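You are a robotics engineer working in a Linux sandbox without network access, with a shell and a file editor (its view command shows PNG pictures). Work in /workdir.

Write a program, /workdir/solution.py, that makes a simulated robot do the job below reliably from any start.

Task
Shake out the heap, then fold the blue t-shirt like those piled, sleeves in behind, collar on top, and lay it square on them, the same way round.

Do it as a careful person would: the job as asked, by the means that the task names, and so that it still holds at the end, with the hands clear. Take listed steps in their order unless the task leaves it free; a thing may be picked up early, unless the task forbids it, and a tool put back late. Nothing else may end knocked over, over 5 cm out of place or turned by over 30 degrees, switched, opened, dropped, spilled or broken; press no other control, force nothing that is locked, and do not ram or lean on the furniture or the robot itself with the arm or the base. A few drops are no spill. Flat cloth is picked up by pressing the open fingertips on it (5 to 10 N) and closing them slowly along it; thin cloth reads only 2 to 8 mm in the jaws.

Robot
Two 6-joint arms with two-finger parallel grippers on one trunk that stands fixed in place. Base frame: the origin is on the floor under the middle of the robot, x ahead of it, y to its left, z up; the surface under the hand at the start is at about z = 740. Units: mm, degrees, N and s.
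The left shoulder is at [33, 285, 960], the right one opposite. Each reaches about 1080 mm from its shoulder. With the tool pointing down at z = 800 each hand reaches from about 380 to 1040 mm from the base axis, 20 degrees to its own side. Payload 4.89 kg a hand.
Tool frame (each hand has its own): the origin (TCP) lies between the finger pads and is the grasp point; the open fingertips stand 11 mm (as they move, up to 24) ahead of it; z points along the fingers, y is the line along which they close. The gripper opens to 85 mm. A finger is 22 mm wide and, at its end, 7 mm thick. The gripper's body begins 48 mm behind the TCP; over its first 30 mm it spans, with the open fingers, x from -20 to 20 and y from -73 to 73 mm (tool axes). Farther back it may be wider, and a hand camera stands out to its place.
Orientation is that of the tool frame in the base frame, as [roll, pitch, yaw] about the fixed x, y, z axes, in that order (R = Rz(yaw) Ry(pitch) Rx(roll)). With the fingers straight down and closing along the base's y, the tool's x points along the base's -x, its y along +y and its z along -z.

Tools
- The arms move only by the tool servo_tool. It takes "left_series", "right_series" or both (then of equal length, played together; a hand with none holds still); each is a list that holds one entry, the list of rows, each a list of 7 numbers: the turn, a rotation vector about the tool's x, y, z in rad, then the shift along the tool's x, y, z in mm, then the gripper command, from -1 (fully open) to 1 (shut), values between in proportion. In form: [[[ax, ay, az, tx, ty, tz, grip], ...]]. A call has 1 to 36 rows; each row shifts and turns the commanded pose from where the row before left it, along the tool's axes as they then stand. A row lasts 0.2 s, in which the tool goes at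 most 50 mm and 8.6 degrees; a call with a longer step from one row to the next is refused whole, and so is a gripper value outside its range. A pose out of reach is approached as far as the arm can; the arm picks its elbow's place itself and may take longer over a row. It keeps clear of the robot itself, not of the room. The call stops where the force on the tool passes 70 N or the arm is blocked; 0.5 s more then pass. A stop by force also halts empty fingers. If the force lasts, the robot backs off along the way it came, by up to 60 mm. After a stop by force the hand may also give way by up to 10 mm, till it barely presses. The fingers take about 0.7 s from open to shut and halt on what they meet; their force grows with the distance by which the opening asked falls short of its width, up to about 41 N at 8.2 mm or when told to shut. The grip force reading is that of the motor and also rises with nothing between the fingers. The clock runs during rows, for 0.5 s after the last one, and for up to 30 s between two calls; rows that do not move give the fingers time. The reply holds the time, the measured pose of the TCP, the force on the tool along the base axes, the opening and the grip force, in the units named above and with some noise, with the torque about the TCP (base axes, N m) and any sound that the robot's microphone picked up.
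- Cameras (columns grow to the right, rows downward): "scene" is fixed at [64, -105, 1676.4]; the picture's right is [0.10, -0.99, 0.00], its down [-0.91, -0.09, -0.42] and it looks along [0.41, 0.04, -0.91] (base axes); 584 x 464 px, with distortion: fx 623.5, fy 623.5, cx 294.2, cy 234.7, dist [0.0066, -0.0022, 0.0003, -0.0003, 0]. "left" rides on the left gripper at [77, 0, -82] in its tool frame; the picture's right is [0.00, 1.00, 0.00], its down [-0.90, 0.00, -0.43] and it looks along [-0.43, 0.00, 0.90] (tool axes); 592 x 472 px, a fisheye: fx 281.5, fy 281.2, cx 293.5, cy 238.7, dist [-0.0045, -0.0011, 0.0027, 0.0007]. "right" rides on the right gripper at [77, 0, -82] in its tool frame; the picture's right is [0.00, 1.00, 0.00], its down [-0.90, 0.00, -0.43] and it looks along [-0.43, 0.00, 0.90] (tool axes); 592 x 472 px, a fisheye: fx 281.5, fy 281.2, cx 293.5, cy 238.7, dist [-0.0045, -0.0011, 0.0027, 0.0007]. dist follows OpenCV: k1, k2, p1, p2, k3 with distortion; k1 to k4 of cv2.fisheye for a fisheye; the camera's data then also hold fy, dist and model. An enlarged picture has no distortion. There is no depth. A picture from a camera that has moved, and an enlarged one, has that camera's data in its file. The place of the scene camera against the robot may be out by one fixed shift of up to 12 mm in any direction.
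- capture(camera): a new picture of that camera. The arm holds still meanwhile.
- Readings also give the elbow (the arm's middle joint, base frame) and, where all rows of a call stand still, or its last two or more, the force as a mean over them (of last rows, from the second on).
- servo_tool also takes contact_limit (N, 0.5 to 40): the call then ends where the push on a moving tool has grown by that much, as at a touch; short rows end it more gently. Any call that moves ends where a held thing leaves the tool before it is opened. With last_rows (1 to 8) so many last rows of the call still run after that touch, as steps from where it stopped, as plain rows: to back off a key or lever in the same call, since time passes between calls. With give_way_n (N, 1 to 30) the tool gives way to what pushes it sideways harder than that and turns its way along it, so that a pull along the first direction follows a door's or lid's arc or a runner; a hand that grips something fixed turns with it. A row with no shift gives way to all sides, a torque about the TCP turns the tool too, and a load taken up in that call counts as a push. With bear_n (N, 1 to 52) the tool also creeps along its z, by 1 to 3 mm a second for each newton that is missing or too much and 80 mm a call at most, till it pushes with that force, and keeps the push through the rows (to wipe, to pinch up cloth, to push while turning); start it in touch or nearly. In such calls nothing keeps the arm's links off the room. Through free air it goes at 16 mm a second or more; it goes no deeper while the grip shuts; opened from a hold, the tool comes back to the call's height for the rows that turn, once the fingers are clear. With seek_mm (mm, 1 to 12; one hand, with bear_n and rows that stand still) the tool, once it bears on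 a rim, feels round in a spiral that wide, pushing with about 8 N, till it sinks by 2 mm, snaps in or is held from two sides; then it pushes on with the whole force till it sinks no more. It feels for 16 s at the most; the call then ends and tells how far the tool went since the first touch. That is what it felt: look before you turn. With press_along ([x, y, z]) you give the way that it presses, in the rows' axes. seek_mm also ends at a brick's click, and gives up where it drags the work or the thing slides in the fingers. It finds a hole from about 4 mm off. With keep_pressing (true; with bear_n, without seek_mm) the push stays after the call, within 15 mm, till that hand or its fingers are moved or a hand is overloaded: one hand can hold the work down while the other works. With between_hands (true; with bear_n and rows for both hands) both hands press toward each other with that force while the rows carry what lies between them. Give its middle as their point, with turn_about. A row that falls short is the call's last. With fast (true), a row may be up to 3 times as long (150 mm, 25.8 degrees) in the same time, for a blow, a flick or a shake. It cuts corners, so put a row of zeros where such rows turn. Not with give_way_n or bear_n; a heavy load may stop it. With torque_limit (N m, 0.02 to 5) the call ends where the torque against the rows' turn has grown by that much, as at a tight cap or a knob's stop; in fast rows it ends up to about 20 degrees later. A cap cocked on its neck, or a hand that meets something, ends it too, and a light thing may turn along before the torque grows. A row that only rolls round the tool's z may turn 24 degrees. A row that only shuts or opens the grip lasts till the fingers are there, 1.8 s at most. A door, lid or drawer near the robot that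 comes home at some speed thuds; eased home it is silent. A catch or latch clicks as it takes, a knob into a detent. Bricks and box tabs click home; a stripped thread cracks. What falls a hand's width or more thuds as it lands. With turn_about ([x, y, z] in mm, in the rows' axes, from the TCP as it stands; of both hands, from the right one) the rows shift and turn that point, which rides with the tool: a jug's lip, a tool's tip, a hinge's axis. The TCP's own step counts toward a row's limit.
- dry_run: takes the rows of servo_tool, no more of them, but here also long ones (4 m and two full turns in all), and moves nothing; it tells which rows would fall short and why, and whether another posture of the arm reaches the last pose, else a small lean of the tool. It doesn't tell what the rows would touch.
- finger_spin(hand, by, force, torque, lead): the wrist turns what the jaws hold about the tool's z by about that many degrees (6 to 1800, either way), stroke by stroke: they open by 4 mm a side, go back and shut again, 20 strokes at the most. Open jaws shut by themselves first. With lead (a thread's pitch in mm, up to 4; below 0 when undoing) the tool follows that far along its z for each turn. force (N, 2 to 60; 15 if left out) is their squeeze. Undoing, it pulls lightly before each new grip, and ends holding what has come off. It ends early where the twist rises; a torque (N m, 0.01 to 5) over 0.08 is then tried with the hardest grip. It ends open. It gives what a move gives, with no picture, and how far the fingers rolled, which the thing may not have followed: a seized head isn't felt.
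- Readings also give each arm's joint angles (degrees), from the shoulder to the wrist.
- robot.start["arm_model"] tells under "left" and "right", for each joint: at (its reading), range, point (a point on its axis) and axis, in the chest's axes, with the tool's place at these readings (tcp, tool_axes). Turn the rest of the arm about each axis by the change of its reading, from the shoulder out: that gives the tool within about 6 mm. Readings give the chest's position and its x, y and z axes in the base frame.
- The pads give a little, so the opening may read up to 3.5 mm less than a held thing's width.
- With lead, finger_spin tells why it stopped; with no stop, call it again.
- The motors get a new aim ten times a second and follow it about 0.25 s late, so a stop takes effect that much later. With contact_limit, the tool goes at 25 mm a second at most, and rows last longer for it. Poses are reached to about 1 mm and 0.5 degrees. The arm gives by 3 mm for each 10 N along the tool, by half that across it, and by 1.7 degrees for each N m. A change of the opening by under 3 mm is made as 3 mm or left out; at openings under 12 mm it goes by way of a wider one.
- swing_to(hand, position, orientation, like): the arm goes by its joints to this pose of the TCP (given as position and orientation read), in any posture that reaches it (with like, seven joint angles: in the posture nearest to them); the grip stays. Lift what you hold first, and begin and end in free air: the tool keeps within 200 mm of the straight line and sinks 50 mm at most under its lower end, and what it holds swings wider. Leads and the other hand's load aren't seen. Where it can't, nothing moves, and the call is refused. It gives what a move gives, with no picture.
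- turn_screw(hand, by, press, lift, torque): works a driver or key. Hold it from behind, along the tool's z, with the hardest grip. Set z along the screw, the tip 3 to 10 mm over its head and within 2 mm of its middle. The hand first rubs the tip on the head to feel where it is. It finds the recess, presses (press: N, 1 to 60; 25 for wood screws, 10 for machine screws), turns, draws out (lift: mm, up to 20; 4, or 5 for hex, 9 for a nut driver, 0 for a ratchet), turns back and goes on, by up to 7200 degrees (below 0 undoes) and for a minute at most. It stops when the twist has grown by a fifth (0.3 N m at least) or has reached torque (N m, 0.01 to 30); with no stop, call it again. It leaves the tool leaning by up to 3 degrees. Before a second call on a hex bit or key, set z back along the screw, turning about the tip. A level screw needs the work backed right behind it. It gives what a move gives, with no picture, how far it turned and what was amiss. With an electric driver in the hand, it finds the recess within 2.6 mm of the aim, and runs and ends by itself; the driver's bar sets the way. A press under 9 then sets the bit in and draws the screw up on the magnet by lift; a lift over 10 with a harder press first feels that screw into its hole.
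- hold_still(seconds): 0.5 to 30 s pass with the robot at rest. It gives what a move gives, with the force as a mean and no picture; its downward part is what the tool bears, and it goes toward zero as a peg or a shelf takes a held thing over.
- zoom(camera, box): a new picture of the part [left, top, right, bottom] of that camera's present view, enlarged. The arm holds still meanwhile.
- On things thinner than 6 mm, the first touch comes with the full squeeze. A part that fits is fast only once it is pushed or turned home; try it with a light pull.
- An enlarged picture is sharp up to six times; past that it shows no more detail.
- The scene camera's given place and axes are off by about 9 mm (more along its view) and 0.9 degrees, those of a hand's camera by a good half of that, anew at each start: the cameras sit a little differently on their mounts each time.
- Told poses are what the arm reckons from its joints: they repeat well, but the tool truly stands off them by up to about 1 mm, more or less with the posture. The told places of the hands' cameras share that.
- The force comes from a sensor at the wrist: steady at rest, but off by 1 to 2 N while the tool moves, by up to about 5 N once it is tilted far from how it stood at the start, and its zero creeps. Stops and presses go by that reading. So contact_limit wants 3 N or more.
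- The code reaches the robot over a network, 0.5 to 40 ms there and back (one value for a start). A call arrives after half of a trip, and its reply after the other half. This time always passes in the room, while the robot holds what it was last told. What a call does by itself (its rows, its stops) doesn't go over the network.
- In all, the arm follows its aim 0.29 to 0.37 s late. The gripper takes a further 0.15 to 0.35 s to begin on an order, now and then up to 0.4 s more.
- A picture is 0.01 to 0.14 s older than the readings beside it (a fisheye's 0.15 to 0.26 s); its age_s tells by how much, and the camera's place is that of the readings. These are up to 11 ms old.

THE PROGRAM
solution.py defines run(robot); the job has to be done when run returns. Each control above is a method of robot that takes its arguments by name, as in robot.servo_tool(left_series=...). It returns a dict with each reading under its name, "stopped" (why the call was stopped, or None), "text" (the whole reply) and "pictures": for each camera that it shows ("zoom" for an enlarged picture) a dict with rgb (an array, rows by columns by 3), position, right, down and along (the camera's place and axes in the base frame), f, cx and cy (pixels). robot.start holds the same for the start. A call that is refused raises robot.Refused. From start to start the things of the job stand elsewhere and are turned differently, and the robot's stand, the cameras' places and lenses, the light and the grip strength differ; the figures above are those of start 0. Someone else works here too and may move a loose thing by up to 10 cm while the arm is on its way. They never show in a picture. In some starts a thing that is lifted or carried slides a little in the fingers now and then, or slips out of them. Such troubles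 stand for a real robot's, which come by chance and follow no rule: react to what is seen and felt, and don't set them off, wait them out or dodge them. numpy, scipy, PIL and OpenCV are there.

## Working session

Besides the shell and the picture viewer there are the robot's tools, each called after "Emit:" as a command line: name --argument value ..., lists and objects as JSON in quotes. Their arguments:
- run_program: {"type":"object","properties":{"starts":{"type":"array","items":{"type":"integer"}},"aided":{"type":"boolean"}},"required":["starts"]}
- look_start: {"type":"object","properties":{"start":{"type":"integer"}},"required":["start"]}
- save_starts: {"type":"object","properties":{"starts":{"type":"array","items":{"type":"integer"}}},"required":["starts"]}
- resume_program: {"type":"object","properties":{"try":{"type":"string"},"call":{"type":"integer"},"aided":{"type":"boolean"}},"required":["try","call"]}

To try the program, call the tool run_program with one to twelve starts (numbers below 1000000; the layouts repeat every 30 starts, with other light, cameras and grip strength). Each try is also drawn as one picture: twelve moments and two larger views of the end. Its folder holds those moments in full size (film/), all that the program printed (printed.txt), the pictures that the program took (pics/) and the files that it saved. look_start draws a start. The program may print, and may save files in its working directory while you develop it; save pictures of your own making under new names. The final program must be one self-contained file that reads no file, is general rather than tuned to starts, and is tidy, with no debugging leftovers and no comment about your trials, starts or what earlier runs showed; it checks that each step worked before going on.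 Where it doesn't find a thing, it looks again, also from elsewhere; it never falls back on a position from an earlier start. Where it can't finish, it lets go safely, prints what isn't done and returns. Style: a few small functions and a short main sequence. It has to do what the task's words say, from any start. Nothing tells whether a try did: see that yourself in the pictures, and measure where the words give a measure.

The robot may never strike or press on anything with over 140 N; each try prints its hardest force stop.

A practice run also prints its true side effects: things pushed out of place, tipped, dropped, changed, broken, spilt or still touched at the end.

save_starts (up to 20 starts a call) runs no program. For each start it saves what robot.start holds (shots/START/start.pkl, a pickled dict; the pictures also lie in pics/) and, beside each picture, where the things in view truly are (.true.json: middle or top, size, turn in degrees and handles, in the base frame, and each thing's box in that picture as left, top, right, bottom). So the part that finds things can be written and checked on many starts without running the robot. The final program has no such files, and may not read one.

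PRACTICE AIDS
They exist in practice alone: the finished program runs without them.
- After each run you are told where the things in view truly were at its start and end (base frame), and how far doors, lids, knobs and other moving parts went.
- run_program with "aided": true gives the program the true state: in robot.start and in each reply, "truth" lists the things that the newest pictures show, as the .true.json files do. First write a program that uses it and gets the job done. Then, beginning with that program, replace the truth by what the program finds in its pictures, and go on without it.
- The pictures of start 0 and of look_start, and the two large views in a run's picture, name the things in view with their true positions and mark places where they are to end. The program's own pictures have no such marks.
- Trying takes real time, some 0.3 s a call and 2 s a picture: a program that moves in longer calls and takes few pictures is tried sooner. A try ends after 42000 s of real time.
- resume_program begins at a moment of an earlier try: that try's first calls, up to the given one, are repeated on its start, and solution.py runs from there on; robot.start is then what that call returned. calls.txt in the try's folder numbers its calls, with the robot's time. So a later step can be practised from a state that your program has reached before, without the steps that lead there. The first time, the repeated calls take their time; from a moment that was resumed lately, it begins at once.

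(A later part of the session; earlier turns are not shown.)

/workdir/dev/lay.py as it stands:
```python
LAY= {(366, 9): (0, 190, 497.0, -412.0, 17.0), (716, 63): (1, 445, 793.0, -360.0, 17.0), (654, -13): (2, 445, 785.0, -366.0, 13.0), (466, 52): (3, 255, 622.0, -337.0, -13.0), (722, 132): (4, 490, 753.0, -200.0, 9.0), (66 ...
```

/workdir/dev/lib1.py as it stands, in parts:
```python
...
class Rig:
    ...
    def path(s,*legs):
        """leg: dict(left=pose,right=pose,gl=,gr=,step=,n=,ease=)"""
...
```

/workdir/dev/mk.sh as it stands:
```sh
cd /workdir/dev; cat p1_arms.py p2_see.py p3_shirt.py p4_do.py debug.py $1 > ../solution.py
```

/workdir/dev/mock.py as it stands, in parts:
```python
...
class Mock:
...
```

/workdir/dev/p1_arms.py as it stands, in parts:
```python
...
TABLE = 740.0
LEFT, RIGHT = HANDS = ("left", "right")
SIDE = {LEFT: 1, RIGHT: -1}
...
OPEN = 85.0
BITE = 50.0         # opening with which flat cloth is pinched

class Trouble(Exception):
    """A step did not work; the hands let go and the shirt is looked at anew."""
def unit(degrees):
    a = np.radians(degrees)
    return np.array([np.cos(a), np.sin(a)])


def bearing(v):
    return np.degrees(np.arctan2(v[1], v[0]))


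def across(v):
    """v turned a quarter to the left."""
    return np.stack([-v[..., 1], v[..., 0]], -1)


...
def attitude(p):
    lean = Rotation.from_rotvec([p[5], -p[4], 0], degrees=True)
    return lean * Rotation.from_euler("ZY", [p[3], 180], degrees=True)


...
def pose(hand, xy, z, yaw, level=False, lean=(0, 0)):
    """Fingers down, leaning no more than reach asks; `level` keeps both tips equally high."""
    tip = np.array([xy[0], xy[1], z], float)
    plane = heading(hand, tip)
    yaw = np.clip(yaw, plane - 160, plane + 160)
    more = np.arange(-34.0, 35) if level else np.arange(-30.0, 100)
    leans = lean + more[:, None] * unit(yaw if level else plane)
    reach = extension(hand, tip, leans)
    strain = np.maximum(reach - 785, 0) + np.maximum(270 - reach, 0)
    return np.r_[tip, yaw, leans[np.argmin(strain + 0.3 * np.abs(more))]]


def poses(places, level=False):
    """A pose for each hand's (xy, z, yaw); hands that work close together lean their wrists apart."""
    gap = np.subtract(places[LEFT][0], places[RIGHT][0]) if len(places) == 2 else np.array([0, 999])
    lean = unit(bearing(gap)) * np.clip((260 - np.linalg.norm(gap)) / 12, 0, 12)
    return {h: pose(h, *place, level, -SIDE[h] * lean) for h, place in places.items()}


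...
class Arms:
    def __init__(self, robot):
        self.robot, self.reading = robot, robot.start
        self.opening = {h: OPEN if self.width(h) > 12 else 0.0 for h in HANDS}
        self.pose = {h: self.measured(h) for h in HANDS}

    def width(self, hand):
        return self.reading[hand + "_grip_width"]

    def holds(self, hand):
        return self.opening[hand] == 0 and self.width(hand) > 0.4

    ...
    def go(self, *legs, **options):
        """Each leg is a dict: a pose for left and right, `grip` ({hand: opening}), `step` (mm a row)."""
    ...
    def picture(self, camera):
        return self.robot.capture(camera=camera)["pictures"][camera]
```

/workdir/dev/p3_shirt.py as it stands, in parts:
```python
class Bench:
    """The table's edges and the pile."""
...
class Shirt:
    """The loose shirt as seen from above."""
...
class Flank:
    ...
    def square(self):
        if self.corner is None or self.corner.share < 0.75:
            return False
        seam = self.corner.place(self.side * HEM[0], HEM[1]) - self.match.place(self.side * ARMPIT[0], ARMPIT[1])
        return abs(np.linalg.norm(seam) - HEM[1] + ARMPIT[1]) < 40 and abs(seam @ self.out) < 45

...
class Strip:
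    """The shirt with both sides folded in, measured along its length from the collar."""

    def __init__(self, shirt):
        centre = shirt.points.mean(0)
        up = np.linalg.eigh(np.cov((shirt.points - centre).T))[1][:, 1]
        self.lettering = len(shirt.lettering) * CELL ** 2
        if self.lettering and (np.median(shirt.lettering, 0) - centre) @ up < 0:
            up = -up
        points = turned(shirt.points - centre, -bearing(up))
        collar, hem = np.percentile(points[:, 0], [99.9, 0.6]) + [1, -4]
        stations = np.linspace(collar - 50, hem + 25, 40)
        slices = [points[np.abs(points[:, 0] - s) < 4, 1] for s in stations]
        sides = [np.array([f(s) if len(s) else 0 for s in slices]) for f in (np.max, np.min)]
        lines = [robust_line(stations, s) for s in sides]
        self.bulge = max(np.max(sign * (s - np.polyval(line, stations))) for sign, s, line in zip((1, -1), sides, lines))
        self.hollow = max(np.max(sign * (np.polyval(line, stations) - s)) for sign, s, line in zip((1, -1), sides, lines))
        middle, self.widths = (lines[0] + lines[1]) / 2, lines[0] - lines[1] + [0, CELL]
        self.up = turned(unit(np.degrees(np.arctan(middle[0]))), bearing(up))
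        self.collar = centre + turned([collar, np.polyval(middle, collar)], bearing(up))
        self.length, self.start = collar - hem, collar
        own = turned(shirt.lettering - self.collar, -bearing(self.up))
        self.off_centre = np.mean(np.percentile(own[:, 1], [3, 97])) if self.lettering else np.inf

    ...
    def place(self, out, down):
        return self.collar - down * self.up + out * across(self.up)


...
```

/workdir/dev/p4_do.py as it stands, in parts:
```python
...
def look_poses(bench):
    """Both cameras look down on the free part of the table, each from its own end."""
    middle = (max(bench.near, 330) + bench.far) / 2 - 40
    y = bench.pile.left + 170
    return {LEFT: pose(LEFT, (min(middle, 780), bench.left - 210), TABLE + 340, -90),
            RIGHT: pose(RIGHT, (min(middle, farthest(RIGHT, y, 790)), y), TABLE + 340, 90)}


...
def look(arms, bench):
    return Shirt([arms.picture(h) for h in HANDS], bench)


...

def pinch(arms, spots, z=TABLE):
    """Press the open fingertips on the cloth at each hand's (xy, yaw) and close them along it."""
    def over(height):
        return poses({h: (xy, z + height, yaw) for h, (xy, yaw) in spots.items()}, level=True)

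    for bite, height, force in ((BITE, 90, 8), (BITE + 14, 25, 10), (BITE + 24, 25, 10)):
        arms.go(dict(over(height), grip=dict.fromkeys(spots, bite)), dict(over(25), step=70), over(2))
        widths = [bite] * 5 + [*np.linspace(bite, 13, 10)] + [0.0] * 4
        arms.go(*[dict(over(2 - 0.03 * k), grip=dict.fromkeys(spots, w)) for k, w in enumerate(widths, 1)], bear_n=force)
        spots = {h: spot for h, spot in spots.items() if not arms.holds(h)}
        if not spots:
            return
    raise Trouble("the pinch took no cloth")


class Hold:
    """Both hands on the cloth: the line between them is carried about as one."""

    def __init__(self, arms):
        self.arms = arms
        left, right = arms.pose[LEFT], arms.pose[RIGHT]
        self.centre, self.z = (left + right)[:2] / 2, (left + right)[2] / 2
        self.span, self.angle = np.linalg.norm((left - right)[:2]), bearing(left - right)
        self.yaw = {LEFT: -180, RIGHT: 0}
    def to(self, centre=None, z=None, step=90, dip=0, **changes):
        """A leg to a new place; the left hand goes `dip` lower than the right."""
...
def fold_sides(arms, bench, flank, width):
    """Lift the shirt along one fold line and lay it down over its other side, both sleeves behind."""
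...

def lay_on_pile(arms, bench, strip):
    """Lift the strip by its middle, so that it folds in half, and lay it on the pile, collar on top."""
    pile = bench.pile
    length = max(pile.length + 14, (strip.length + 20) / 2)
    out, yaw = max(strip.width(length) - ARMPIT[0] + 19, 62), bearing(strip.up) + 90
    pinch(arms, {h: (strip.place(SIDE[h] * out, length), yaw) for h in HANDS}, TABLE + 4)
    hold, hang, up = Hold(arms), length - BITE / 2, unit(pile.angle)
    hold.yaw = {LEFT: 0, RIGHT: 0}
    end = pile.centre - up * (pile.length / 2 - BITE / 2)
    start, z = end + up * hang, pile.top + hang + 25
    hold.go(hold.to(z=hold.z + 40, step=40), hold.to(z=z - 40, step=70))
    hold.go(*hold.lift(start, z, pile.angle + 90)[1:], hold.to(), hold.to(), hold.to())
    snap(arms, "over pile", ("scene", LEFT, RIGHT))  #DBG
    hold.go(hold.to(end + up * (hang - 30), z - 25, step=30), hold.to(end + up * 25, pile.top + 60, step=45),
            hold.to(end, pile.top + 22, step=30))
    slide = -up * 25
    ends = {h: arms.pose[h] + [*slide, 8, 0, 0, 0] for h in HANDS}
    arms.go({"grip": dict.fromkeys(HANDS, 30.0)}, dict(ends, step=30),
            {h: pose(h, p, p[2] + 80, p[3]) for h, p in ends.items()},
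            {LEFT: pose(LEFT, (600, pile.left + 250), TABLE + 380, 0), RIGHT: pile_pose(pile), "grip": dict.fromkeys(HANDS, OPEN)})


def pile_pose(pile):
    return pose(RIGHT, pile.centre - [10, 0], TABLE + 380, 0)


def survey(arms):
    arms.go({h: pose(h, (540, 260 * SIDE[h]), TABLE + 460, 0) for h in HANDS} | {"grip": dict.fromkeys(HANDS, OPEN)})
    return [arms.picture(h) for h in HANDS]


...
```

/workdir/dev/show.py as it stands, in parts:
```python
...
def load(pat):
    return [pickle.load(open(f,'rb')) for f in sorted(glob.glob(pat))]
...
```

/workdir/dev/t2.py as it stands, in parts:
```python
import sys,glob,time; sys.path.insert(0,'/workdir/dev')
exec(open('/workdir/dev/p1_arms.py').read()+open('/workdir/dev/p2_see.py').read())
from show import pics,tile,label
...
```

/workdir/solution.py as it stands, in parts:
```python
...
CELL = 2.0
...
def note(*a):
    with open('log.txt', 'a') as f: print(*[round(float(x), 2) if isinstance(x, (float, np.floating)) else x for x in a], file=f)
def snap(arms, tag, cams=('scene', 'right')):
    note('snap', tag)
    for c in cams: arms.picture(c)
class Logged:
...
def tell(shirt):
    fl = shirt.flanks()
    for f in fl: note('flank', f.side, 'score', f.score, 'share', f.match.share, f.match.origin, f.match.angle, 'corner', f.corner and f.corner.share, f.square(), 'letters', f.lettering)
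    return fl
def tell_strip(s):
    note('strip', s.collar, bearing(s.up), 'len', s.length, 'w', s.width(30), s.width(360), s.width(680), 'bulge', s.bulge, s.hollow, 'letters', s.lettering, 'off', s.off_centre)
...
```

View /workdir/out/m.png

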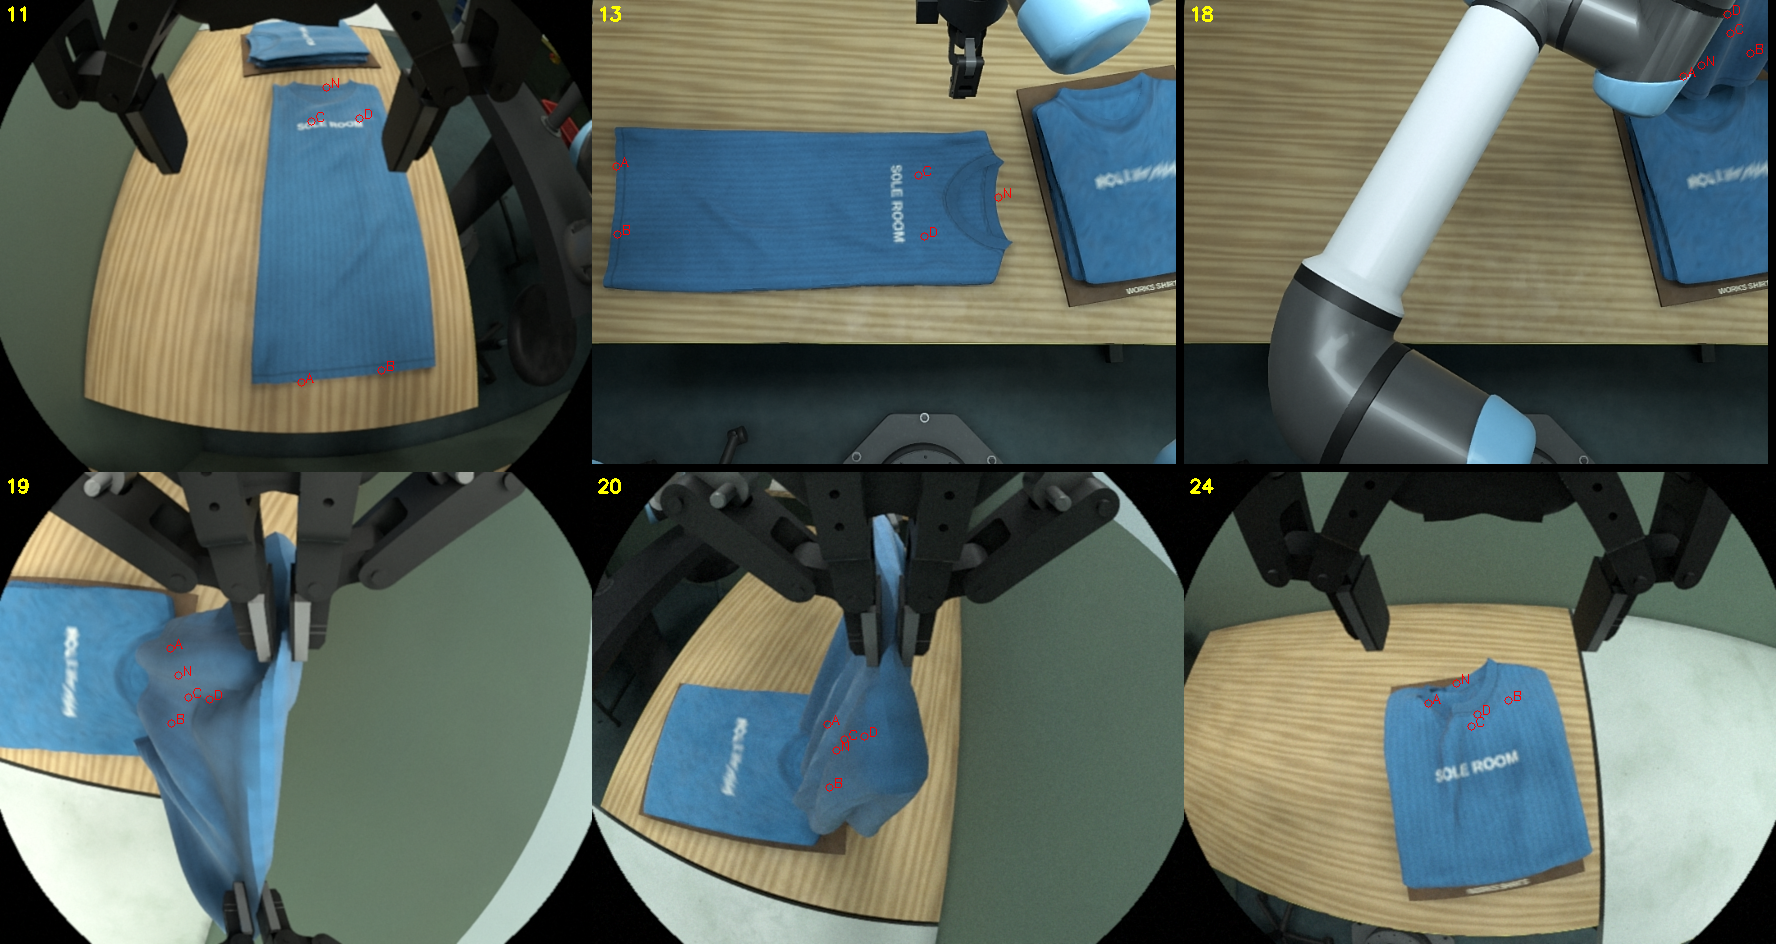

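View /workdir/runs/014_start5/film.png

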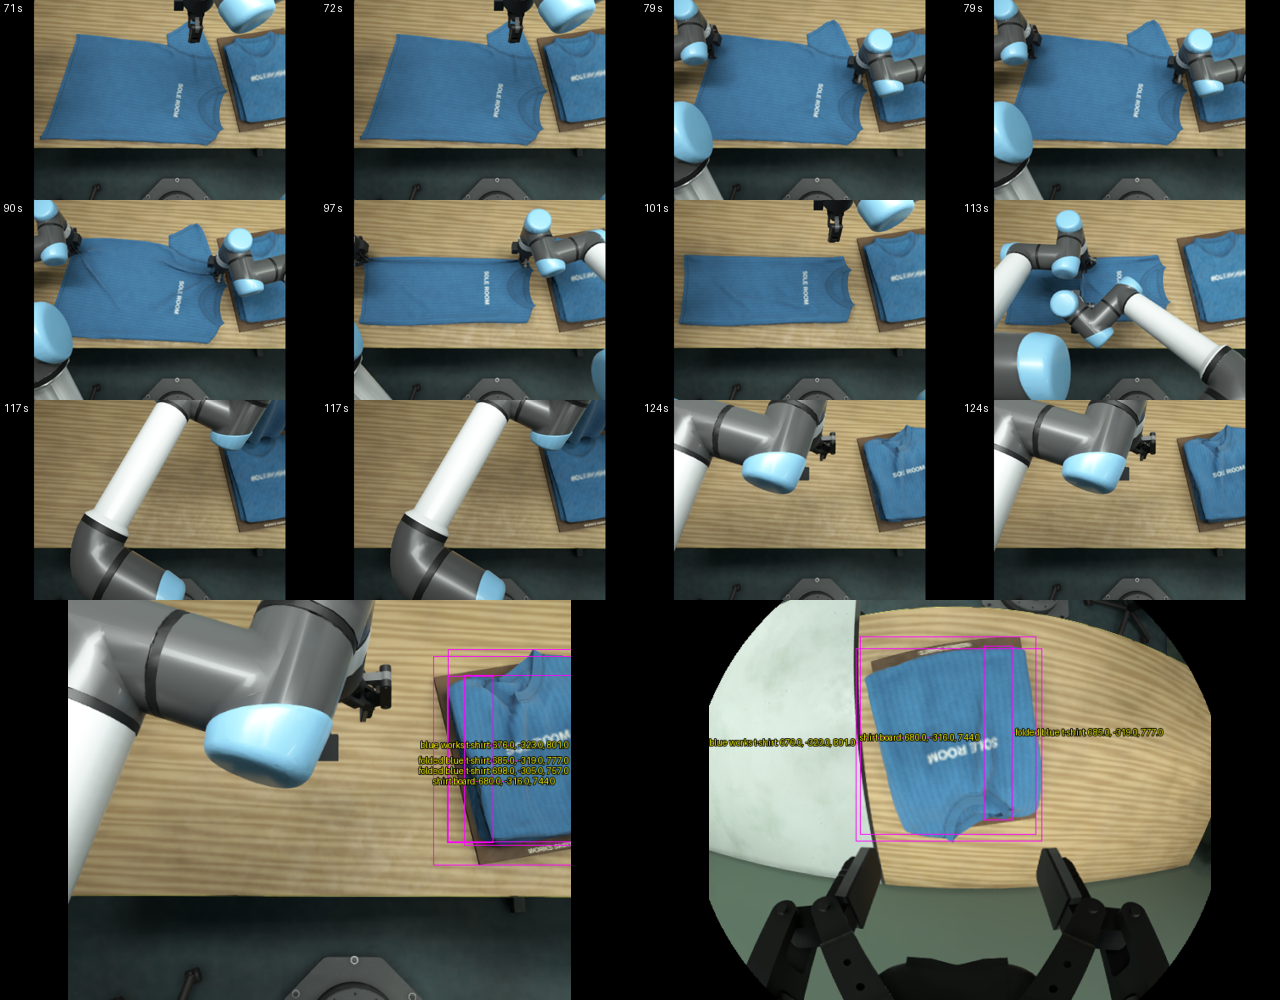

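```bash
cd /workdir; cat dev/layouts.py | head -40; cat dev/mock.py; cat dev/fv.py; cat dev/kin.py | head -80; python3 -c "
import json
print(json.dumps(json.load(open('shots/5/pics/000_scene.true.json')) if __import__('os').path.exists('shots/5/pics/000_scene.true.json') else 0)[:1500])"; ls shots/5 shots/5/*
```

```text
import json,numpy as np
near=[190,445,445,255,490,390,440,190,300,350,390,190,380,280,445,195,445,195,200,305,295,250,250,290,200,350,200,245,170,300]
out={}
for s in range(30):
    th={}
    for c in ('scene','left','right'):
        for t in json.load(open(f'shots/{s}/pics/000_{c}.true.json'))['things']: th[(t['name'],t['centre'][2])]=t
    h=th[('blue works t-shirt',786.)]['centre']; p=th[('folded blue t-shirt',777.)]
    out[(int(h[0]),int(h[1]))]=(s,near[s],p['centre'][0],p['centre'][1],p['yaw']+90)
print('LAY=',out)
import pickle,sys,json,numpy as np
sys.path.insert(0,'/workdir/dev')
from kin import *
def segdist(a,b,c,d):
    t=np.linspace(0,1,12)[:,None]
    return np.linalg.norm((a+(b-a)*t)[:,None]-(c+(d-c)*t)[None],axis=2).min()
class Mock:
    mock=True
    class Refused(Exception): pass
    def __init__(s,start,truthfn=None):
        s.start=pickle.load(open(f'/workdir/shots/{start}/start.pkl','rb'))
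        s.start['truth']=sum([json.load(open(f'/workdir/shots/{start}/pics/000_{c}.true.json'))['things'] for c in('scene','left','right')],[])
        s.arm={h:Arm(s.start['arm_model'][h]) for h in('left','right')}
        s.q={h:s.arm[h].at.copy() for h in s.arm}; s.t=0; s.g={h:-1 for h in s.arm}; s.truthfn=truthfn; s.issues=[]; s.n=0
    def reply(s):
        r=dict(time=round(s.t,1),stopped=None,text='',pictures={})
        for h in s.arm:
            x,R,_,_=s.arm[h].fk(s.q[h])
            r[h+'_position']=list(x); r[h+'_orientation']=list(Rot.from_matrix(R).as_euler('xyz',degrees=True))
            r[h+'_force']=[0,0,0]; r[h+'_grip_width']=max(4,(1-s.g[h])*42.5); r[h+'_grasp_force']=0
            r[h+'_joint angles']=list(np.degrees(np.insert(s.q[h],2,0)))
        return r
    def caps(s,h):
        x,R,P,A=s.arm[h].fk(s.q[h]); z=R[:,2]; w=55 if s.g[h]<0.5 else 45
        return [(P[2],P[3],42),(P[3],P[4],45),(P[4]+(P[4]-P[5])*.4,P[5],45),(P[5]-z*50,x-z*140,45),(x-z*100+R[:,1]*(w-30),x-z*100-R[:,1]*(w-30),35),(x-z*60+R[:,1]*(w-10),x-z*60-R[:,1]*(w-10),18),(x+R@[77,0,-92],x+R@[77,0,-100],22),(x,x-z*50,8)]
    def servo_tool(s,left_series=None,right_series=None,fast=False,**kw):
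        s.n+=1
        ser={h:v[0] for h,v in(('left',left_series),('right',right_series)) if v}
        T={h:s.arm[h].fk(s.q[h])[:2] for h in ser}; k=3 if fast else 1; bad={}
        N=len(next(iter(ser.values()))); assert N<=36
        for i in range(N):
            for h in ser:
                r=np.array(ser[h][i]); p,R=T[h]
                if np.linalg.norm(r[3:6])>50*k or np.degrees(np.linalg.norm(r[:3]))>8.6*k: bad[h+' step']=(i,r.round(2).tolist())
                T[h]=p+R@r[3:6],R@Rot.from_rotvec(r[:3]).as_matrix()
                q,e,P=s.arm[h].ik(*T[h],s.q[h])
                if np.degrees(np.abs(q-s.q[h]).max())>34: bad[h+' speed']=(i,np.degrees(q-s.q[h]).round().tolist())
                s.q[h]=q; s.g[h]=r[6]
                if e>2: bad[h+' reach']=(i,round(e),T[h][0].round().tolist(),np.degrees(q).round().tolist())
                low=[min(a[2],b[2])-w for a,b,w in s.caps(h)[:-1]]
                if min(low)<745: bad[h+' low']=(i,np.round(low).tolist())
            L,Rr=s.caps('left'),s.caps('right')
            d=min((segdist(a,b,c,e)-w-v,j,k2) for j,(a,b,w) in enumerate(L) for k2,(c,e,v) in enumerate(Rr))
            if d[0]<15 and d[0]<bad.get('near',(0,(99,)))[1][0]: bad['near']=(i,d)
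            if getattr(s,'bench',None):
                w=max(max(a[1],c[1])+r for a,c,r in L[:7])+15-s.bench.left
                f=max(max(a[0],c[0])+r for a,c,r in L+Rr)-s.bench.far
                if w>125 and w>bad.get('shelf',(0,0))[1]: bad['shelf']=(i,round(w))
                if f>25 and f>bad.get('wall',(0,0))[1]: bad['wall']=(i,round(f))
            for h in ser:
                if abs(np.degrees(s.q[h][2]))>152: bad[h+' elbow']=(i,round(np.degrees(s.q[h][2])))
            s.t+=.2
        s.t+=.5
        if bad: s.issues.append((s.n,bad)); import traceback; print('   !!!',[f.name for f in traceback.extract_stack()[1:-4] if f.name not in('go','play')],bad)
        return s.reply()
    def capture(s,camera):
        s.n+=1
        r=s.reply(); r['pictures']={camera:s.start['pictures'][camera]}
        if s.truthfn: r['truth']=s.truthfn(s,r)
        return r
    def zoom(s,camera,box):
        r=s.capture(camera); r['pictures']['zoom']=r['pictures'][camera]; return r
# final view: packet in the pile's true frame.  fv.py run:n ...
import sys; sys.path.insert(0,'/workdir/dev')
from show import *
from lay import LAY
L={v[0]:v for v in LAY.values()}
def final(run,n,z=795,res=1.,pile=None):
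    d=pickle.load(open(glob.glob(f'/workdir/runs/{run}/c{int(n):03d}_*.pkl')[0],'rb'))
    _,_,px,py,ang=L[int(run.split('start')[1])%30]
    if pile: px,py,ang=pile
    a=np.radians(ang); up=np.array([np.cos(a),np.sin(a)]); lf=np.array([-up[1],up[0]])
    U,V=np.meshgrid(np.arange(230,-230,-res),np.arange(200,-200,-res),indexing='ij')
    P=np.dstack([px+U*up[0]+V*lf[0],py+U*up[1]+V*lf[1],0*U+z])
    u,v,_=project(d['pic'],P)
    im=cv2.remap(d['pic']['rgb'][:,:,::-1].copy(),u.astype('f4'),v.astype('f4'),cv2.INTER_CUBIC)
    f=lambda a,b:(int((200-b)/res),int((230-a)/res))
    cv2.rectangle(im,f(186,143),f(-186,-143),(0,255,255),1)
    fn=lambda p:f((p[:2]-[px,py])@up,(p[:2]-[px,py])@lf)
    return label(marks(im,d,fn),run+':'+str(n))
if __name__=='__main__':
    tile([final(*a.split(':')[:2],*map(float,a.split(':')[2:])) for a in sys.argv[1:]],min(4,len(sys.argv)-1))
import numpy as np
from scipy.spatial.transform import Rotation as Rot
class Arm:
    def __init__(s,m,chest=(0,0,960)):
        k=[0,1,3,4,5,6]
        s.at=np.radians(np.array(m['at'])[k]); s.rng=np.radians(np.array(m['range'])[k])
        s.pt=np.array(m['point'])[k]+chest; s.ax=np.array(m['axis'])[k]; s.ax/=np.linalg.norm(s.ax,axis=1)[:,None]
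        s.tcp=np.array(m['tcp'])+chest; s.R=Rot.from_matrix(np.array(m['tool_axes']).T).as_matrix()
    def fk(s,q):
        R=np.eye(3);t=np.zeros(3);P=[];A=[]
        for i in range(6):
            P.append(R@s.pt[i]+t);A.append(R@s.ax[i])
            r=Rot.from_rotvec(s.ax[i]*(q[i]-s.at[i])).as_matrix()
            t=t+R@(s.pt[i]-r@s.pt[i]);R=R@r
        return R@s.tcp+t,R@s.R,np.array(P),np.array(A)
    def ik(s,p,R,q,it=40):
        q=q.copy()
        for _ in range(it):
            x,Q,P,A=s.fk(q)
            e=np.r_[p-x,300*Rot.from_matrix(R@Q.T).as_rotvec()]
            if np.abs(e).max()<.2:break
            J=np.vstack([np.cross(A,x-P).T,300*A.T])
            d=np.linalg.solve(J.T@J+100*np.eye(6),J.T@e); d*=min(1,.3/np.abs(d).max())
            q=np.clip(q+d,s.rng[:,0],s.rng[:,1])
        return q,np.abs(e).max(),P
{"time_s": 0.0, "things": [{"name": "blue works t-shirt", "centre": [662.0, 38.0, 786.0], "corners": [[567.0, -38.0, 808.0], [747.0, -72.0, 755.0], [751.0, 125.0, 745.0], [628.0, 160.0, 749.0]], "top_z": 881.0, "own_corners": [[756.0, -13.0, 742.0], [726.0, 8.0, 741.0], [762.0, 69.0, 770.0], [760.0, 55.0, 744.0]], "lies_open": 0.12, "neck": [606.0, 65.0, 819.0], "box": [259, 129, 400, 248]}, {"name": "folded blue t-shirt", "centre": [685.0, -319.0, 777.0], "size": [286.0, 372.0, 20.0], "yaw": -79.0, "tilt": 0, "foot_top_z": [768.0, 787.0], "box": [444, 72, 593, 284]}, {"name": "folded blue t-shirt", "centre": [698.0, -305.0, 757.0], "size": [286.0, 372.0, 20.0], "yaw": -81.0, "tilt": 0, "foot_top_z": [744.0, 770.0], "box": [440, 88, 493, 281]}, {"name": "shirt board", "centre": [680.0, -316.0, 744.0], "size": [300.0, 405.0, 8.0], "yaw": -80.0, "tilt": 0, "foot_top_z": [740.0, 748.0], "box": [424, 65, 593, 307]}]}
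shots/5/start.pkl

shots/5:
pics
start.pkl

shots/5/pics:
000_left.json
000_left.png
000_left.true.json
000_right.json
000_right.png
000_right.true.json
000_scene.json
000_scene.png
000_scene.true.json
```

```bash
cd /workdir; python3 - <<'E'
import sys; sys.path.insert(0,'dev')
from lay import LAY
import numpy as np
for k,v in sorted(LAY.items(),key=lambda kv:kv[1][2]):
    s,near,px,py,a=v; u=np.array([np.cos(np.radians(a)),np.sin(np.radians(a))]); l=np.array([-u[1],u[0]])
    p=np.array([px,py])+u*105+l*112
    print(s,near,px,py,round(a),'heap',k,'left reach',round(np.hypot(*(p-[60,420]))), 'fold x',round(px-186*u[0]))
E
```

```text
26 200 430.0 -522.0 -3 heap (356, -78) left reach 964 fold x 244
24 200 459.0 -433.0 11 heap (402, -159) left reach 868 fold x 276
0 190 497.0 -412.0 17 heap (366, 9) left reach 858 fold x 319
21 250 500.0 -349.0 -6 heap (488, 72) left reach 870 fold x 315
7 190 502.0 -410.0 -12 heap (436, 23) left reach 935 fold x 320
18 200 521.0 -439.0 -3 heap (462, -51) left reach 945 fold x 335
15 195 532.0 -537.0 5 heap (395, -168) left reach 1010 fold x 347
27 245 540.0 -422.0 -5 heap (441, -71) left reach 949 fold x 355
11 190 548.0 -408.0 19 heap (418, 34) left reach 881 fold x 372
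28 170 549.0 -411.0 -16 heap (457, -47) left reach 975 fold x 370
17 195 559.0 -408.0 2 heap (403, -110) left reach 931 fold x 373
29 300 562.0 -308.0 5 heap (478, 27) left reach 851 fold x 377
22 250 601.0 -406.0 19 heap (480, -94) left reach 914 fold x 425
3 255 622.0 -337.0 -13 heap (466, 52) left reach 962 fold x 441
13 280 631.0 -276.0 -1 heap (545, 34) left reach 896 fold x 445
20 295 633.0 -411.0 7 heap (524, -74) left reach 970 fold x 448
8 300 636.0 -359.0 14 heap (456, 23) left reach 916 fold x 456
9 350 652.0 -205.0 2 heap (538, 156) left reach 860 fold x 466
19 305 656.0 -354.0 -9 heap (534, -61) left reach 988 fold x 472
23 290 658.0 -343.0 -9 heap (536, -70) left reach 982 fold x 474
25 350 680.0 -337.0 13 heap (556, 79) left reach 936 fold x 499
5 390 685.0 -319.0 11 heap (662, 38) left reach 933 fold x 502
6 440 713.0 -365.0 9 heap (679, 63) left reach 990 fold x 529
12 380 719.0 -312.0 -6 heap (628, 112) left reach 1000 fold x 534
10 390 724.0 -276.0 19 heap (604, 39) left reach 915 fold x 548
16 445 742.0 -363.0 11 heap (714, 80) left reach 1005 fold x 559
4 490 753.0 -200.0 9 heap (722, 132) left reach 922 fold x 569
2 445 785.0 -366.0 13 heap (654, -13) left reach 1034 fold x 604
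1 445 793.0 -360.0 17 heap (716, 63) left reach 1026 fold x 615
14 445 817.0 -107.0 -1 heap (676, 209) left reach 959 fold x 631
```

```bash
cd /workdir; python3 - <<'E'
import pickle
d=pickle.load(open('shots/5/start.pkl','rb'))
for h in('left','right'):
    m=d['arm_model'][h]; print(m['at']); print(m['range'])
E
grep -n -A12 '^#8' runs/014_start5/texts.txt | head -60; cat runs/014_start5/calls.txt | tail -28 | cut -c1-100
```

```text
[-2.92, 8.63, 0.0, 85.24, 93.87, 89.95, -2.99]
[[-170.0, 170.0], [-95.0, 112.0], [0.0, 0.0], [2.0, 164.0], [-66.0, 273.0], [-170.0, 170.0], [-175.0, 175.0]]
[10.19, 12.44, 0.0, 94.96, 107.39, 90.02, 10.22]
[[-170.0, 170.0], [-95.0, 112.0], [0.0, 0.0], [2.0, 164.0], [-66.0, 273.0], [-170.0, 170.0], [-175.0, 175.0]]
67:#8
68-time: 89.9
69-left_position: [791.8, 460.1, 766.3]
70-left_orientation: [179.5, -0.2, 80.3]
71-left_force: [-0.3, -0.6, 8.0]
72-left_mean force: [-0.95, -0.18, 8.25]
73-left_torque: [0.01, 0.0, -0.02]
74-left_grip_width: 6.1
75-left_grasp_force: 5.1
76-left_joint angles: [-13.7, 47.0, 0.0, 81.3, 128.7, 90.0, -113.4]
77-left_elbow: [363.9, 486.9, 1250.1]
78-right_position: [691.6, -119.1, 766.1]
79-right_orientation: [180.0, 0.0, -100.0]
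43 71.3 s servo_tool
44 71.3 s capture
45 71.3 s capture
46 71.5 s capture
47 74.1 s servo_tool
48 74.1 s capture
49 74.1 s capture
50 76.2 s servo_tool
51 76.3 s capture
52 76.3 s capture
53 78.7 s servo_tool
54 89.9 s servo_tool
55 97.3 s servo_tool
56 100.3 s servo_tool
57 100.3 s capture
58 100.3 s capture
59 100.5 s capture
60 102.5 s servo_tool
61 112.5 s servo_tool
62 114.3 s servo_tool
63 117.3 s servo_tool
64 117.3 s capture
65 117.3 s capture
66 117.3 s capture
67 120.5 s servo_tool
68 123.5 s servo_tool
69 123.5 s capture
70 123.6 s capture
```

```bash
cd /workdir; cp dev/p4_do.py dev/old_p4.py; python3 - <<'E'
import re
p='dev/p4_do.py'; s=open(p).read()
a=s.index('def pinch('); b=s.index('class Hold')
s=s[:a]+'''def pinch(arms, spots, z=TABLE + 2, inward=0):
    """Press the open fingertips on the cloth at each hand's (xy, yaw) and close them along it."""
    middle = np.mean([xy for xy, _ in spots.values()], 0)
    draw = {h: inward * unit(bearing(middle - xy)) for h, (xy, _) in spots.items()}

    def over(height):
        return poses({h: (xy, z + height, yaw) for h, (xy, yaw) in spots.items()}, level=True)

    def row(opening):
        """The fingertips advance as they close, so the tool rises by as much."""
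        rise = (max(bite - 12, 0) ** 2 - max(opening - 12, 0) ** 2) / 410
        return {h: p + [*draw[h] * (1 - opening / bite), rise, 0, 0, 0] for h, p in pressed.items()} | {
            "grip": dict.fromkeys(spots, opening)}

    for bite, height, force in ((BITE, 90, 8), (BITE + 14, 30, 10), (BITE + 24, 30, 10)):
        arms.go(dict(over(height), grip=dict.fromkeys(spots, bite)), dict(over(14), step=70), {}, {})
        pressed = press(arms, {h: p + [0, 0, touch_height(p, bite), 0, 0, 0] for h, p in over(0).items()}, force)
        arms.go(*[row(w) for w in (bite, *np.linspace(bite, 13, 9)[1:], 0.0, 0.0, 0.0)])
        spots = {h: spot for h, spot in spots.items() if not arms.holds(h)}
        if not spots:
            return
    raise Trouble("the pinch took no cloth")


def touch_height(p, opening):
    """How far above a surface this pose stands when its lowest fingertip touches."""
    x, y = np.abs(attitude(p).as_matrix()[2, :2])
    return 11 * x + opening / 2 * y - (opening - 12) ** 2 / 410


def press(arms, aims, force):
    """Feel for the surface under each aim; gives the poses that push on it with this force."""
    rest = {h: arms.force(h)[2] for h in aims}
    aims = {h: p - [0, 0, GIVE * 4, 0, 0, 0] for h, p in aims.items()}
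    for _ in range(12):
        arms.go(aims, {}, {})
        push = {h: arms.force(h)[2] - rest[h] for h in aims}
        note("press", *[(h, aims[h][2], push[h]) for h in aims])  #DBG
        aims = {h: p - [0, 0, GIVE * (force - push[h]), 0, 0, 0] for h, p in aims.items()}
        if all(2.5 < f < 2 * force for f in push.values()):
            break
    return aims


'''+s[b:]
a=s.index('def lay_on_pile('); b=s.index('def pile_pose')
s=s[:a]+'''def take_shoulders(arms, strip, down, z, flipped):
    """Pinch all layers near both side edges, `down` from the collar; `flipped` turns the left camera forward."""
    out, yaw = strip.width(down) / 2 - 8 - BITE / 2, bearing(strip.up)
    yaws = {LEFT: -90 - 180 * flipped, RIGHT: -90}
    pinch(arms, {h: (strip.place(SIDE[h] * out, down), yaw + 90 + yaws[h]) for h in HANDS}, z, inward=BITE / 2 - 6)
    hold = Hold(arms)
    hold.yaw = yaws
    return hold


def set_down(arms, hold, after):
    """Open so that the outer fingers sweep the pinched edges flat, and rise."""
    opened = hold.to(span=hold.span + BITE - 12) | {"grip": dict.fromkeys(HANDS, BITE)}
    arms.go({"grip": dict.fromkeys(HANDS, 20.0)}, opened, {}, hold.to(z=hold.z + 80), after)


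def fold_in_half(arms, bench, strip, length):
    """Lift the strip by its shoulders, lay its lower half face down and the upper half back over it."""
    pin, up = 65, unit(8)
    hold = take_shoulders(arms, strip, pin, TABLE + 4, False)
    hang, under = strip.length - pin, strip.length - length - 9
    fold = np.array([max(bench.near + 60, 400), min(bench.pile.left + 200, 60)])
    fold[1] = max(fold[1], bench.pile.left + 175)
    hem = fold + up * under
    hold.go(hold.to(z=hold.z + 40, step=40), hold.to((hold.centre + hem) / 2, TABLE + hang - 60, step=80),
            hold.to(hem + up * 15, TABLE + hang + 25, angle=bearing(up) + 90), hold.to(), hold.to(), hold.to())
    snap(arms, "hang", ("scene", LEFT, RIGHT))  #DBG
    hold.go(hold.to(fold - up * 15, TABLE + length - pin - 15, step=50), hold.to(),
            hold.to(fold + up * (length - pin - 50), TABLE + 55, step=50),
            hold.to(fold + up * (length - pin), TABLE + 20, step=30))
    set_down(arms, hold, look_poses(bench) | {"grip": dict.fromkeys(HANDS, OPEN)})


def lay_on_pile(arms, pile, packet):
    """Lift the packet by all its layers at the collar's end and lay it on the pile."""
    pin, up = 85, unit(pile.angle)
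    hold = take_shoulders(arms, packet, pin, TABLE + 8, True)
    hang = packet.length - pin
    fold = pile.centre - up * (pile.length / 2 - (pile.length + 18 - packet.length) / 2)
    hold.go(hold.to(z=hold.z + 40, step=40), hold.to(hold.centre - packet.up * hang / 2, pile.top + hang + 50, step=70),
            hold.to(fold - up * 25, pile.top + hang + 40, angle=pile.angle + 90, step=70), hold.to(), hold.to())
    snap(arms, "over pile", ("scene", LEFT, RIGHT))  #DBG
    hold.go(hold.to(fold - up * 10, pile.top + hang, step=30), hold.to(fold + up * (hang - 50), pile.top + 55, step=45),
            hold.to(fold + up * hang, pile.top + 20, step=30))
    set_down(arms, hold, {LEFT: pose(LEFT, (600, pile.left + 250), TABLE + 380, -120), RIGHT: pile_pose(pile),
                          "grip": dict.fromkeys(HANDS, OPEN)})


'''+s[b:]
open(p,'w').write(s)
p='dev/p1_arms.py'; s=open(p).read()
s=s.replace("plane - 160, plane + 160","plane - 168, plane + 168").replace("BITE = 50.0 ","GIVE = 0.3          # mm that the arm yields to each newton\nBITE = 50.0 ")
open(p,'w').write(s)
p='dev/p3_shirt.py'; s=open(p).read()
s=s.replace('''    def __init__(self, shirt):
        centre = shirt.points.mean(0)
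        up = np.linalg.eigh(np.cov((shirt.points - centre).T))[1][:, 1]
        self.lettering = len(shirt.lettering) * CELL ** 2
        if self.lettering and (np.median(shirt.lettering, 0) - centre) @ up < 0:
            up = -up
''','''    def __init__(self, shirt, up):
        centre = shirt.points.mean(0)
        self.lettering = len(shirt.lettering) * CELL ** 2
''')
open(p,'w').write(s)
E
cat > dev/e6.py <<'E'
def run(robot):
    arms = Arms(Logged(robot))
    bench = Bench(survey(arms)); note(bench.near, bench.far, bench.left, bench.pile.centre, bench.pile.angle)
    arms.go(look_poses(bench))
    shirt = look(arms, bench); fl = [f for f in tell(shirt) if f.square() and f.score > .6]
    if fl:
        fold_sides(arms, bench, fl[0], bench.pile.width + 3)
        shirt = look(arms, bench); snap(arms, 'C2', ['scene'])
    strip = Strip(shirt, unit(-90)); tell_strip(strip)
    if strip.width(360) > 340 or strip.bulge > 60: return
    if strip.length > 600:
        fold_in_half(arms, bench, strip, 362)
        shirt = Shirt([arms.picture(h) for h in HANDS], bench, TABLE + 12); snap(arms, 'S', ['scene'])
    packet = Strip(shirt, unit(8)); tell_strip(packet)
    if packet.length > 450: return
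    lay_on_pile(arms, bench.pile, packet)
    snap(arms, 'end', HANDS)
E
sh dev/mk.sh e6.py
cat > dev/m5.py <<'E'
# kinematic check of the last two steps on every layout
import sys,os,glob; sys.path[:0]=['/workdir','/workdir/dev']; os.chdir('/tmp')
import solution as S, numpy as np, types
from mock import Mock
from m3 import bench
S.press=lambda arms,aims,f:(arms.go(aims),aims)[1]
S.snap=lambda *a:0
def strip(collar,up,L):
    return types.SimpleNamespace(length=L,up=up,width=lambda d:284,place=lambda o,d:collar-d*up+o*S.across(up))
for s in map(int,sys.argv[1:]):
    b=bench(s); m=Mock(s); m.bench=b; a=S.Arms(S.Logged(m)); print('==',s,b.near,b.far,b.left,round(b.pile.left))
    S.survey(a); a.go(S.look_poses(b)); pl=b.pile.left
    S.fold_in_half(a,b,strip(np.array([max(b.near+70,430)+160,pl+50]),S.unit(-90),680),362)
    fold=np.array([max(b.near+60,400),max(min(pl+200,60),pl+175)])
    S.lay_on_pile(a,b.pile,strip(fold+362*S.unit(8),S.unit(8),362))
E
time python3 dev/m5.py 5 1 2 4 14 15 26 28 9
```

```text
== 5 390.0 1102.0 674.0 -146
   !!! ['fold_in_half'] {'near': (7, (np.float64(-7.766658297422175), 2, 6))}
== 1 442.0 1146.0 618.0 -179
   !!! ['fold_in_half'] {'near': (7, (np.float64(-41.25428823494424), 2, 6))}
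== 2 444.0 1158.0 630.0 -181
   !!! ['fold_in_half'] {'near': (7, (np.float64(-43.229913627782594), 2, 6))}
== 4 496.0 1188.0 748.0 -37
   !!! ['fold_in_half'] {'near': (7, (np.float64(-39.36853136253765), 2, 6))}
== 14 444.0 1150.0 804.0 27
   !!! ['fold_in_half'] {'near': (7, (np.float64(8.757259332178734), 2, 6))}
== 15 238.0 890.0 470.0 -375
   !!! ['fold_in_half'] {'near': (7, (np.float64(-10.234472869886467), 2, 6))}
== 26 270.0 888.0 468.0 -358
   !!! ['fold_in_half'] {'near': (7, (np.float64(-13.734616625163007), 2, 6))}
== 28 236.0 898.0 564.0 -223
   !!! ['fold_in_half'] {'near': (7, (np.float64(-9.52194362998074), 2, 6))}
== 9 344.0 1048.0 696.0 -68
   !!! ['fold_in_half'] {'near': (7, (np.float64(2.536899160938944), 2, 3))}
real	0m7.874s
user	0m7.754s
sys	0m0.248s
```

```bash
cd /workdir; python3 - <<'E'
p='dev/p4_do.py'; s=open(p).read()
s=s.replace('''hold.to((hold.centre + hem) / 2, TABLE + hang - 60, step=80),
            hold.to(hem + up * 15, TABLE + hang + 25, angle=bearing(up) + 90), hold.to(), hold.to(), hold.to())''','''hold.to((min(hold.centre[0], 650), hem[1] + 60), TABLE + 330, angle=25, step=80),
            hold.to((min(hem[0], 680), hem[1]), TABLE + hang - 40, angle=bearing(up) + 90, step=80),
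            hold.to(hem + up * 15, TABLE + hang + 25, step=60), hold.to(), hold.to(), hold.to())''')
open(p,'w').write(s)
E
sh dev/mk.sh e6.py; time python3 dev/m5.py $(seq 0 29)
```

```text
== 0 248.0 894.0 566.0 -227
== 1 442.0 1146.0 618.0 -179
== 2 444.0 1158.0 630.0 -181
== 3 248.0 944.0 558.0 -150
== 4 496.0 1188.0 748.0 -37
== 5 390.0 1102.0 674.0 -146
== 6 444.0 1150.0 606.0 -199
== 7 238.0 898.0 574.0 -226
== 8 294.0 1004.0 560.0 -186
== 9 344.0 1048.0 696.0 -68
== 10 388.0 1102.0 652.0 -94
== 11 236.0 898.0 566.0 -219
== 12 386.0 1096.0 664.0 -161
== 13 280.0 998.0 676.0 -135
== 14 444.0 1150.0 804.0 27
== 15 238.0 890.0 470.0 -375
== 16 440.0 1144.0 614.0 -185
== 17 238.0 902.0 532.0 -246
== 18 238.0 904.0 558.0 -289
== 19 300.0 998.0 558.0 -182
== 20 300.0 998.0 568.0 -255
== 21 244.0 952.0 612.0 -192
== 22 248.0 942.0 522.0 -216
== 23 292.0 1000.0 568.0 -179
== 24 240.0 902.0 474.0 -255
== 25 328.0 1042.0 616.0 -164
== 26 270.0 888.0 468.0 -358
== 27 248.0 944.0 572.0 -259
== 28 236.0 898.0 564.0 -223
== 29 296.0 998.0 650.0 -156
real	0m23.293s
user	0m23.291s
sys	0m0.585s
```

Emit:
resume_program --try "012_start5" --call 46 --aided true

```text
start 5: the program ran to its end; ended at 139 s after 38 calls; force stops 0; side effects: none; picture: runs/015_start5/film.png
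truly, at the start (base frame, mm): blue works t-shirt middle [662.0, 38.0, 786.0], its own corners (two of the hem, then the upper outer ends) [[756.0, -13.0, 742.0], [726.0, 8.0, 741.0], [762.0, 69.0, 770.0], [760.0, 55.0, 744.0]], the middle of its top edge [606.0, 65.0, 819.0], 12% lying open; folded blue t-shirt middle [685.0, -319.0, 777.0], turned -79.0 degrees; folded blue t-shirt middle [698.0, -305.0, 757.0], turned -81.0 degrees; shirt board middle [680.0, -316.0, 744.0], turned -80.0 degrees
truly, at the end (base frame, mm): blue works t-shirt middle [668.0, -316.0, 801.0], its own corners (two of the hem, then the upper outer ends) [[774.0, -180.0, 789.0], [836.0, -390.0, 790.0], [651.0, -415.0, 795.0], [625.0, -271.0, 793.0]], the middle of its top edge [808.0, -290.0, 789.0], 27% lying open; folded blue t-shirt middle [685.0, -319.0, 777.0], turned -79.0 degrees; folded blue t-shirt middle [698.0, -305.0, 757.0], turned -81.0 degrees; shirt board middle [680.0, -316.0, 744.0], turned -80.0 degrees
```

```bash
cd /workdir; cut -c1-200 runs/015_start5/log.txt
```

```text
#1 rows 5 t=74.0 (+2.5) real 8 |l [ 541  262 1224] F[-0.2 -0.2  1.5] w84.7 |r [ 541 -259 1223] F[0.2 0.1 0.5] w85.3 
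#2 cap left
#3 cap right [[865, 466, 742], [423, 570, 751], [559, 45, 751], [922, -55, 751]] [549.0, -131.0, 742.0] 0.83
396.0 1108.0 678.0 [ 678.2 -315.3] 10.79
#4 rows 5 t=76.0 (+2.0) real 5 |l [ 713  469 1103] F[0.1 0.2 0.2] w85.3 |r [ 712   25 1101] F[ 0.2  0.6 -1.1] w85.3 
#5 cap left
#6 cap right [[865, 466, 742], [423, 570, 751], [559, 45, 751], [922, -55, 751]] [549.0, -131.0, 742.0] 0.83
flank 1 score 0.95 share 0.93 [ 544.4 -146.2] 260.38 corner 1.0 True letters 2672.0
flank -1 score 0.6 share 0.79 [ 553.6 -152.7] 256.91 corner 1.0 True letters 2672.0
fold [ 692.7 -115.6] [790.8 461.4] 1
#7 rows 7 t=79.3 (+3.3) real 11 |l [791 459 782] F[-0.4 -0.3  0.9] w50.0 |r [ 691 -118  782] F[ 0.8  0.3 -0.2] w50.3 
#8 rows 3 t=80.5 (+1.2) real 51 |l [791 462 763] F[-0.9 -1.2  6.3] w50.3 |r [ 693 -115  763] F[-0.6 -0.1  3.8] w50.3 
press ('left', np.float64(737.2780487804878), np.float64(5.3999999999999995)) ('right', np.float64(737.2780487804878), np.float64(4.0))
#9 rows 12 t=89.3 (+8.8) real 927 |l [791 462 767] F[ 0.3 -0.3  9.1] w5.4 |r [ 693 -116  766] F[-1.1 -0.5  8.4] w4.8 
#10 rows 34 t=96.7 (+7.4) real 456 |l [747 572 776] F[-1.2 -1.2  0.6] w4.8 |r [748 -60 776] F[-0.1  1.5  0.5] w4.4 
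#11 rows 7 t=99.8 (+3.1) real 206 |l [ 713  468 1104] F[0.1 0.4 0.6] w85.3 |r [ 712   25 1104] F[ 0.5  0.  -0.2] w84.7 
#12 cap left
#13 cap right [[696, 576, 742], [576, 576, 742], [680, 48, 741], [569, 38, 750]] [635.0, -90.0, 742.0] 0.55
snap C2
#14 cap scene
strip [ 621. -105.] -90.89 len 679.0 w 279.71 290.5 300.98 bulge 5.09 8.3 letters 2704.0 off 3.83
#15 rows 13 t=103.3 (+3.5) real 65 |l [731 -42 781] F[ 0.1 -0.5  1.1] w50.3 |r [513 -38 782] F[0.9 0.  0. ] w50.0 
#16 rows 3 t=104.5 (+1.2) real 93 |l [731 -41 767] F[0.2 0.  4.9] w50.3 |r [512 -39 765] F[-0.5  0.3  0.2] w50.0 
press ('left', np.float64(740.9185341606849), np.float64(3.8000000000000003)) ('right', np.float64(740.9185341606849), np.float64(0.2))
#17 rows 3 t=106.2 (+1.7) real 119 |l [732 -42 766] F[0.7 1.1 8.3] w52.0 |r [513 -38 763] F[0.1 0.4 2.7] w50.0 
press ('left', np.float64(739.6585341606849), np.float64(7.200000000000001)) ('right', np.float64(738.5785341606849), np.float64(2.7))
#18 rows 12 t=109.2 (+3.0) real 327 |l [712 -41 768] F[ 3.   0.2 10.1] w7.1 |r [532 -38 767] F[-2.5 -0.4  8.6] w6.5 
#19 rows 16 t=113.0 (+3.8) real 726 |l [ 759  192 1394] F[-1.9 -0.8  0. ] w6.5 |r [ 774    4 1393] F[ 0.9  2.2 -0.7] w5.1 
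snap hang
#20 cap scene
#21 cap left
#22 cap right [[772, 214, 769], [771, -3, 767], [827, 31, 1201], [783, 134, 1207]] [834.0, 115.0, 1381.0] 0.09
#23 rows 20 t=117.7 (+4.7) real 739 |l [738 185 784] F[-1.1 -0.4  1.4] w6.5 |r [761   5 784] F[-0.4 -0.1  0.6] w5.1 
#24 rows 10 t=121.8 (+4.1) real 297 |l [ 712  468 1105] F[0.  0.3 0.4] w85.3 |r [ 713   25 1103] F[1.  0.  0.1] w85.3 
#25 cap left
#26 cap right [[734, 201, 742], [790, -5, 742], [594, -7, 747], [587, 124, 745]] [798.0, 110.0, 742.0] 0.3
snap S
#27 cap scene
strip [808.3 109.8] 9.89 len 346.16 w 318.97 309.42 300.16 bulge 9.85 17.51 letters 2380.0 off 17.13
#28 rows 8 t=124.2 (+2.4) real 122 |l [702 219 786] F[ 0.1 -0.2  0.3] w50.3 |r [745 -28 785] F[ 0.2 -0.4  0.4] w50.0 
#29 rows 3 t=125.4 (+1.2) real 188 |l [703 219 771] F[-0.4 -0.2  6.9] w50.7 |r [746 -29 771] F[-0.5  0.5  6.3] w50.7 
press ('left', np.float64(743.5915712461201), np.float64(6.6000000000000005)) ('right', np.float64(743.5915712461201), np.float64(5.8999999999999995))
#30 rows 12 t=129.0 (+3.6) real 506 |l [708 202 773] F[-1.1  3.  12.1] w9.2 |r [744 -11 774] F[ 1.2 -2.7 12.8] w8.8 
#31 rows 15 t=133.4 (+4.4) real 230 |l [ 472 -245 1105] F[ 0.2  0.4 -0.1] w8.8 |r [ 514 -456 1105] F[ 0.3  0.1 -0.6] w8.5 
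snap over pile
#32 cap scene
#33 cap left
#34 cap right [[505, -231, 1049], [564, -447, 1057], [468, -436, 975], [428, -310, 979]] [567.0, -336.0, 1023.0] 0.14
#35 rows 11 t=136.3 (+2.9) real 175 |l [ 750 -190  829] F[-2.1  0.1  2.2] w8.8 |r [ 794 -403  830] F[-0.3 -0.2  1.9] w8.5 
#36 rows 9 t=139.2 (+2.9) real 348 |l [ 597  105 1144] F[-0.3  0.9  1. ] w84.7 |r [ 668 -315 1144] F[ 0.8 -0.1  0.5] w85.3 
snap end
#37 cap left
#38 cap right [[774, -180, 789], [836, -390, 790], [651, -415, 795], [625, -271, 793]] [808.0, -290.0, 789.0] 0.27
```

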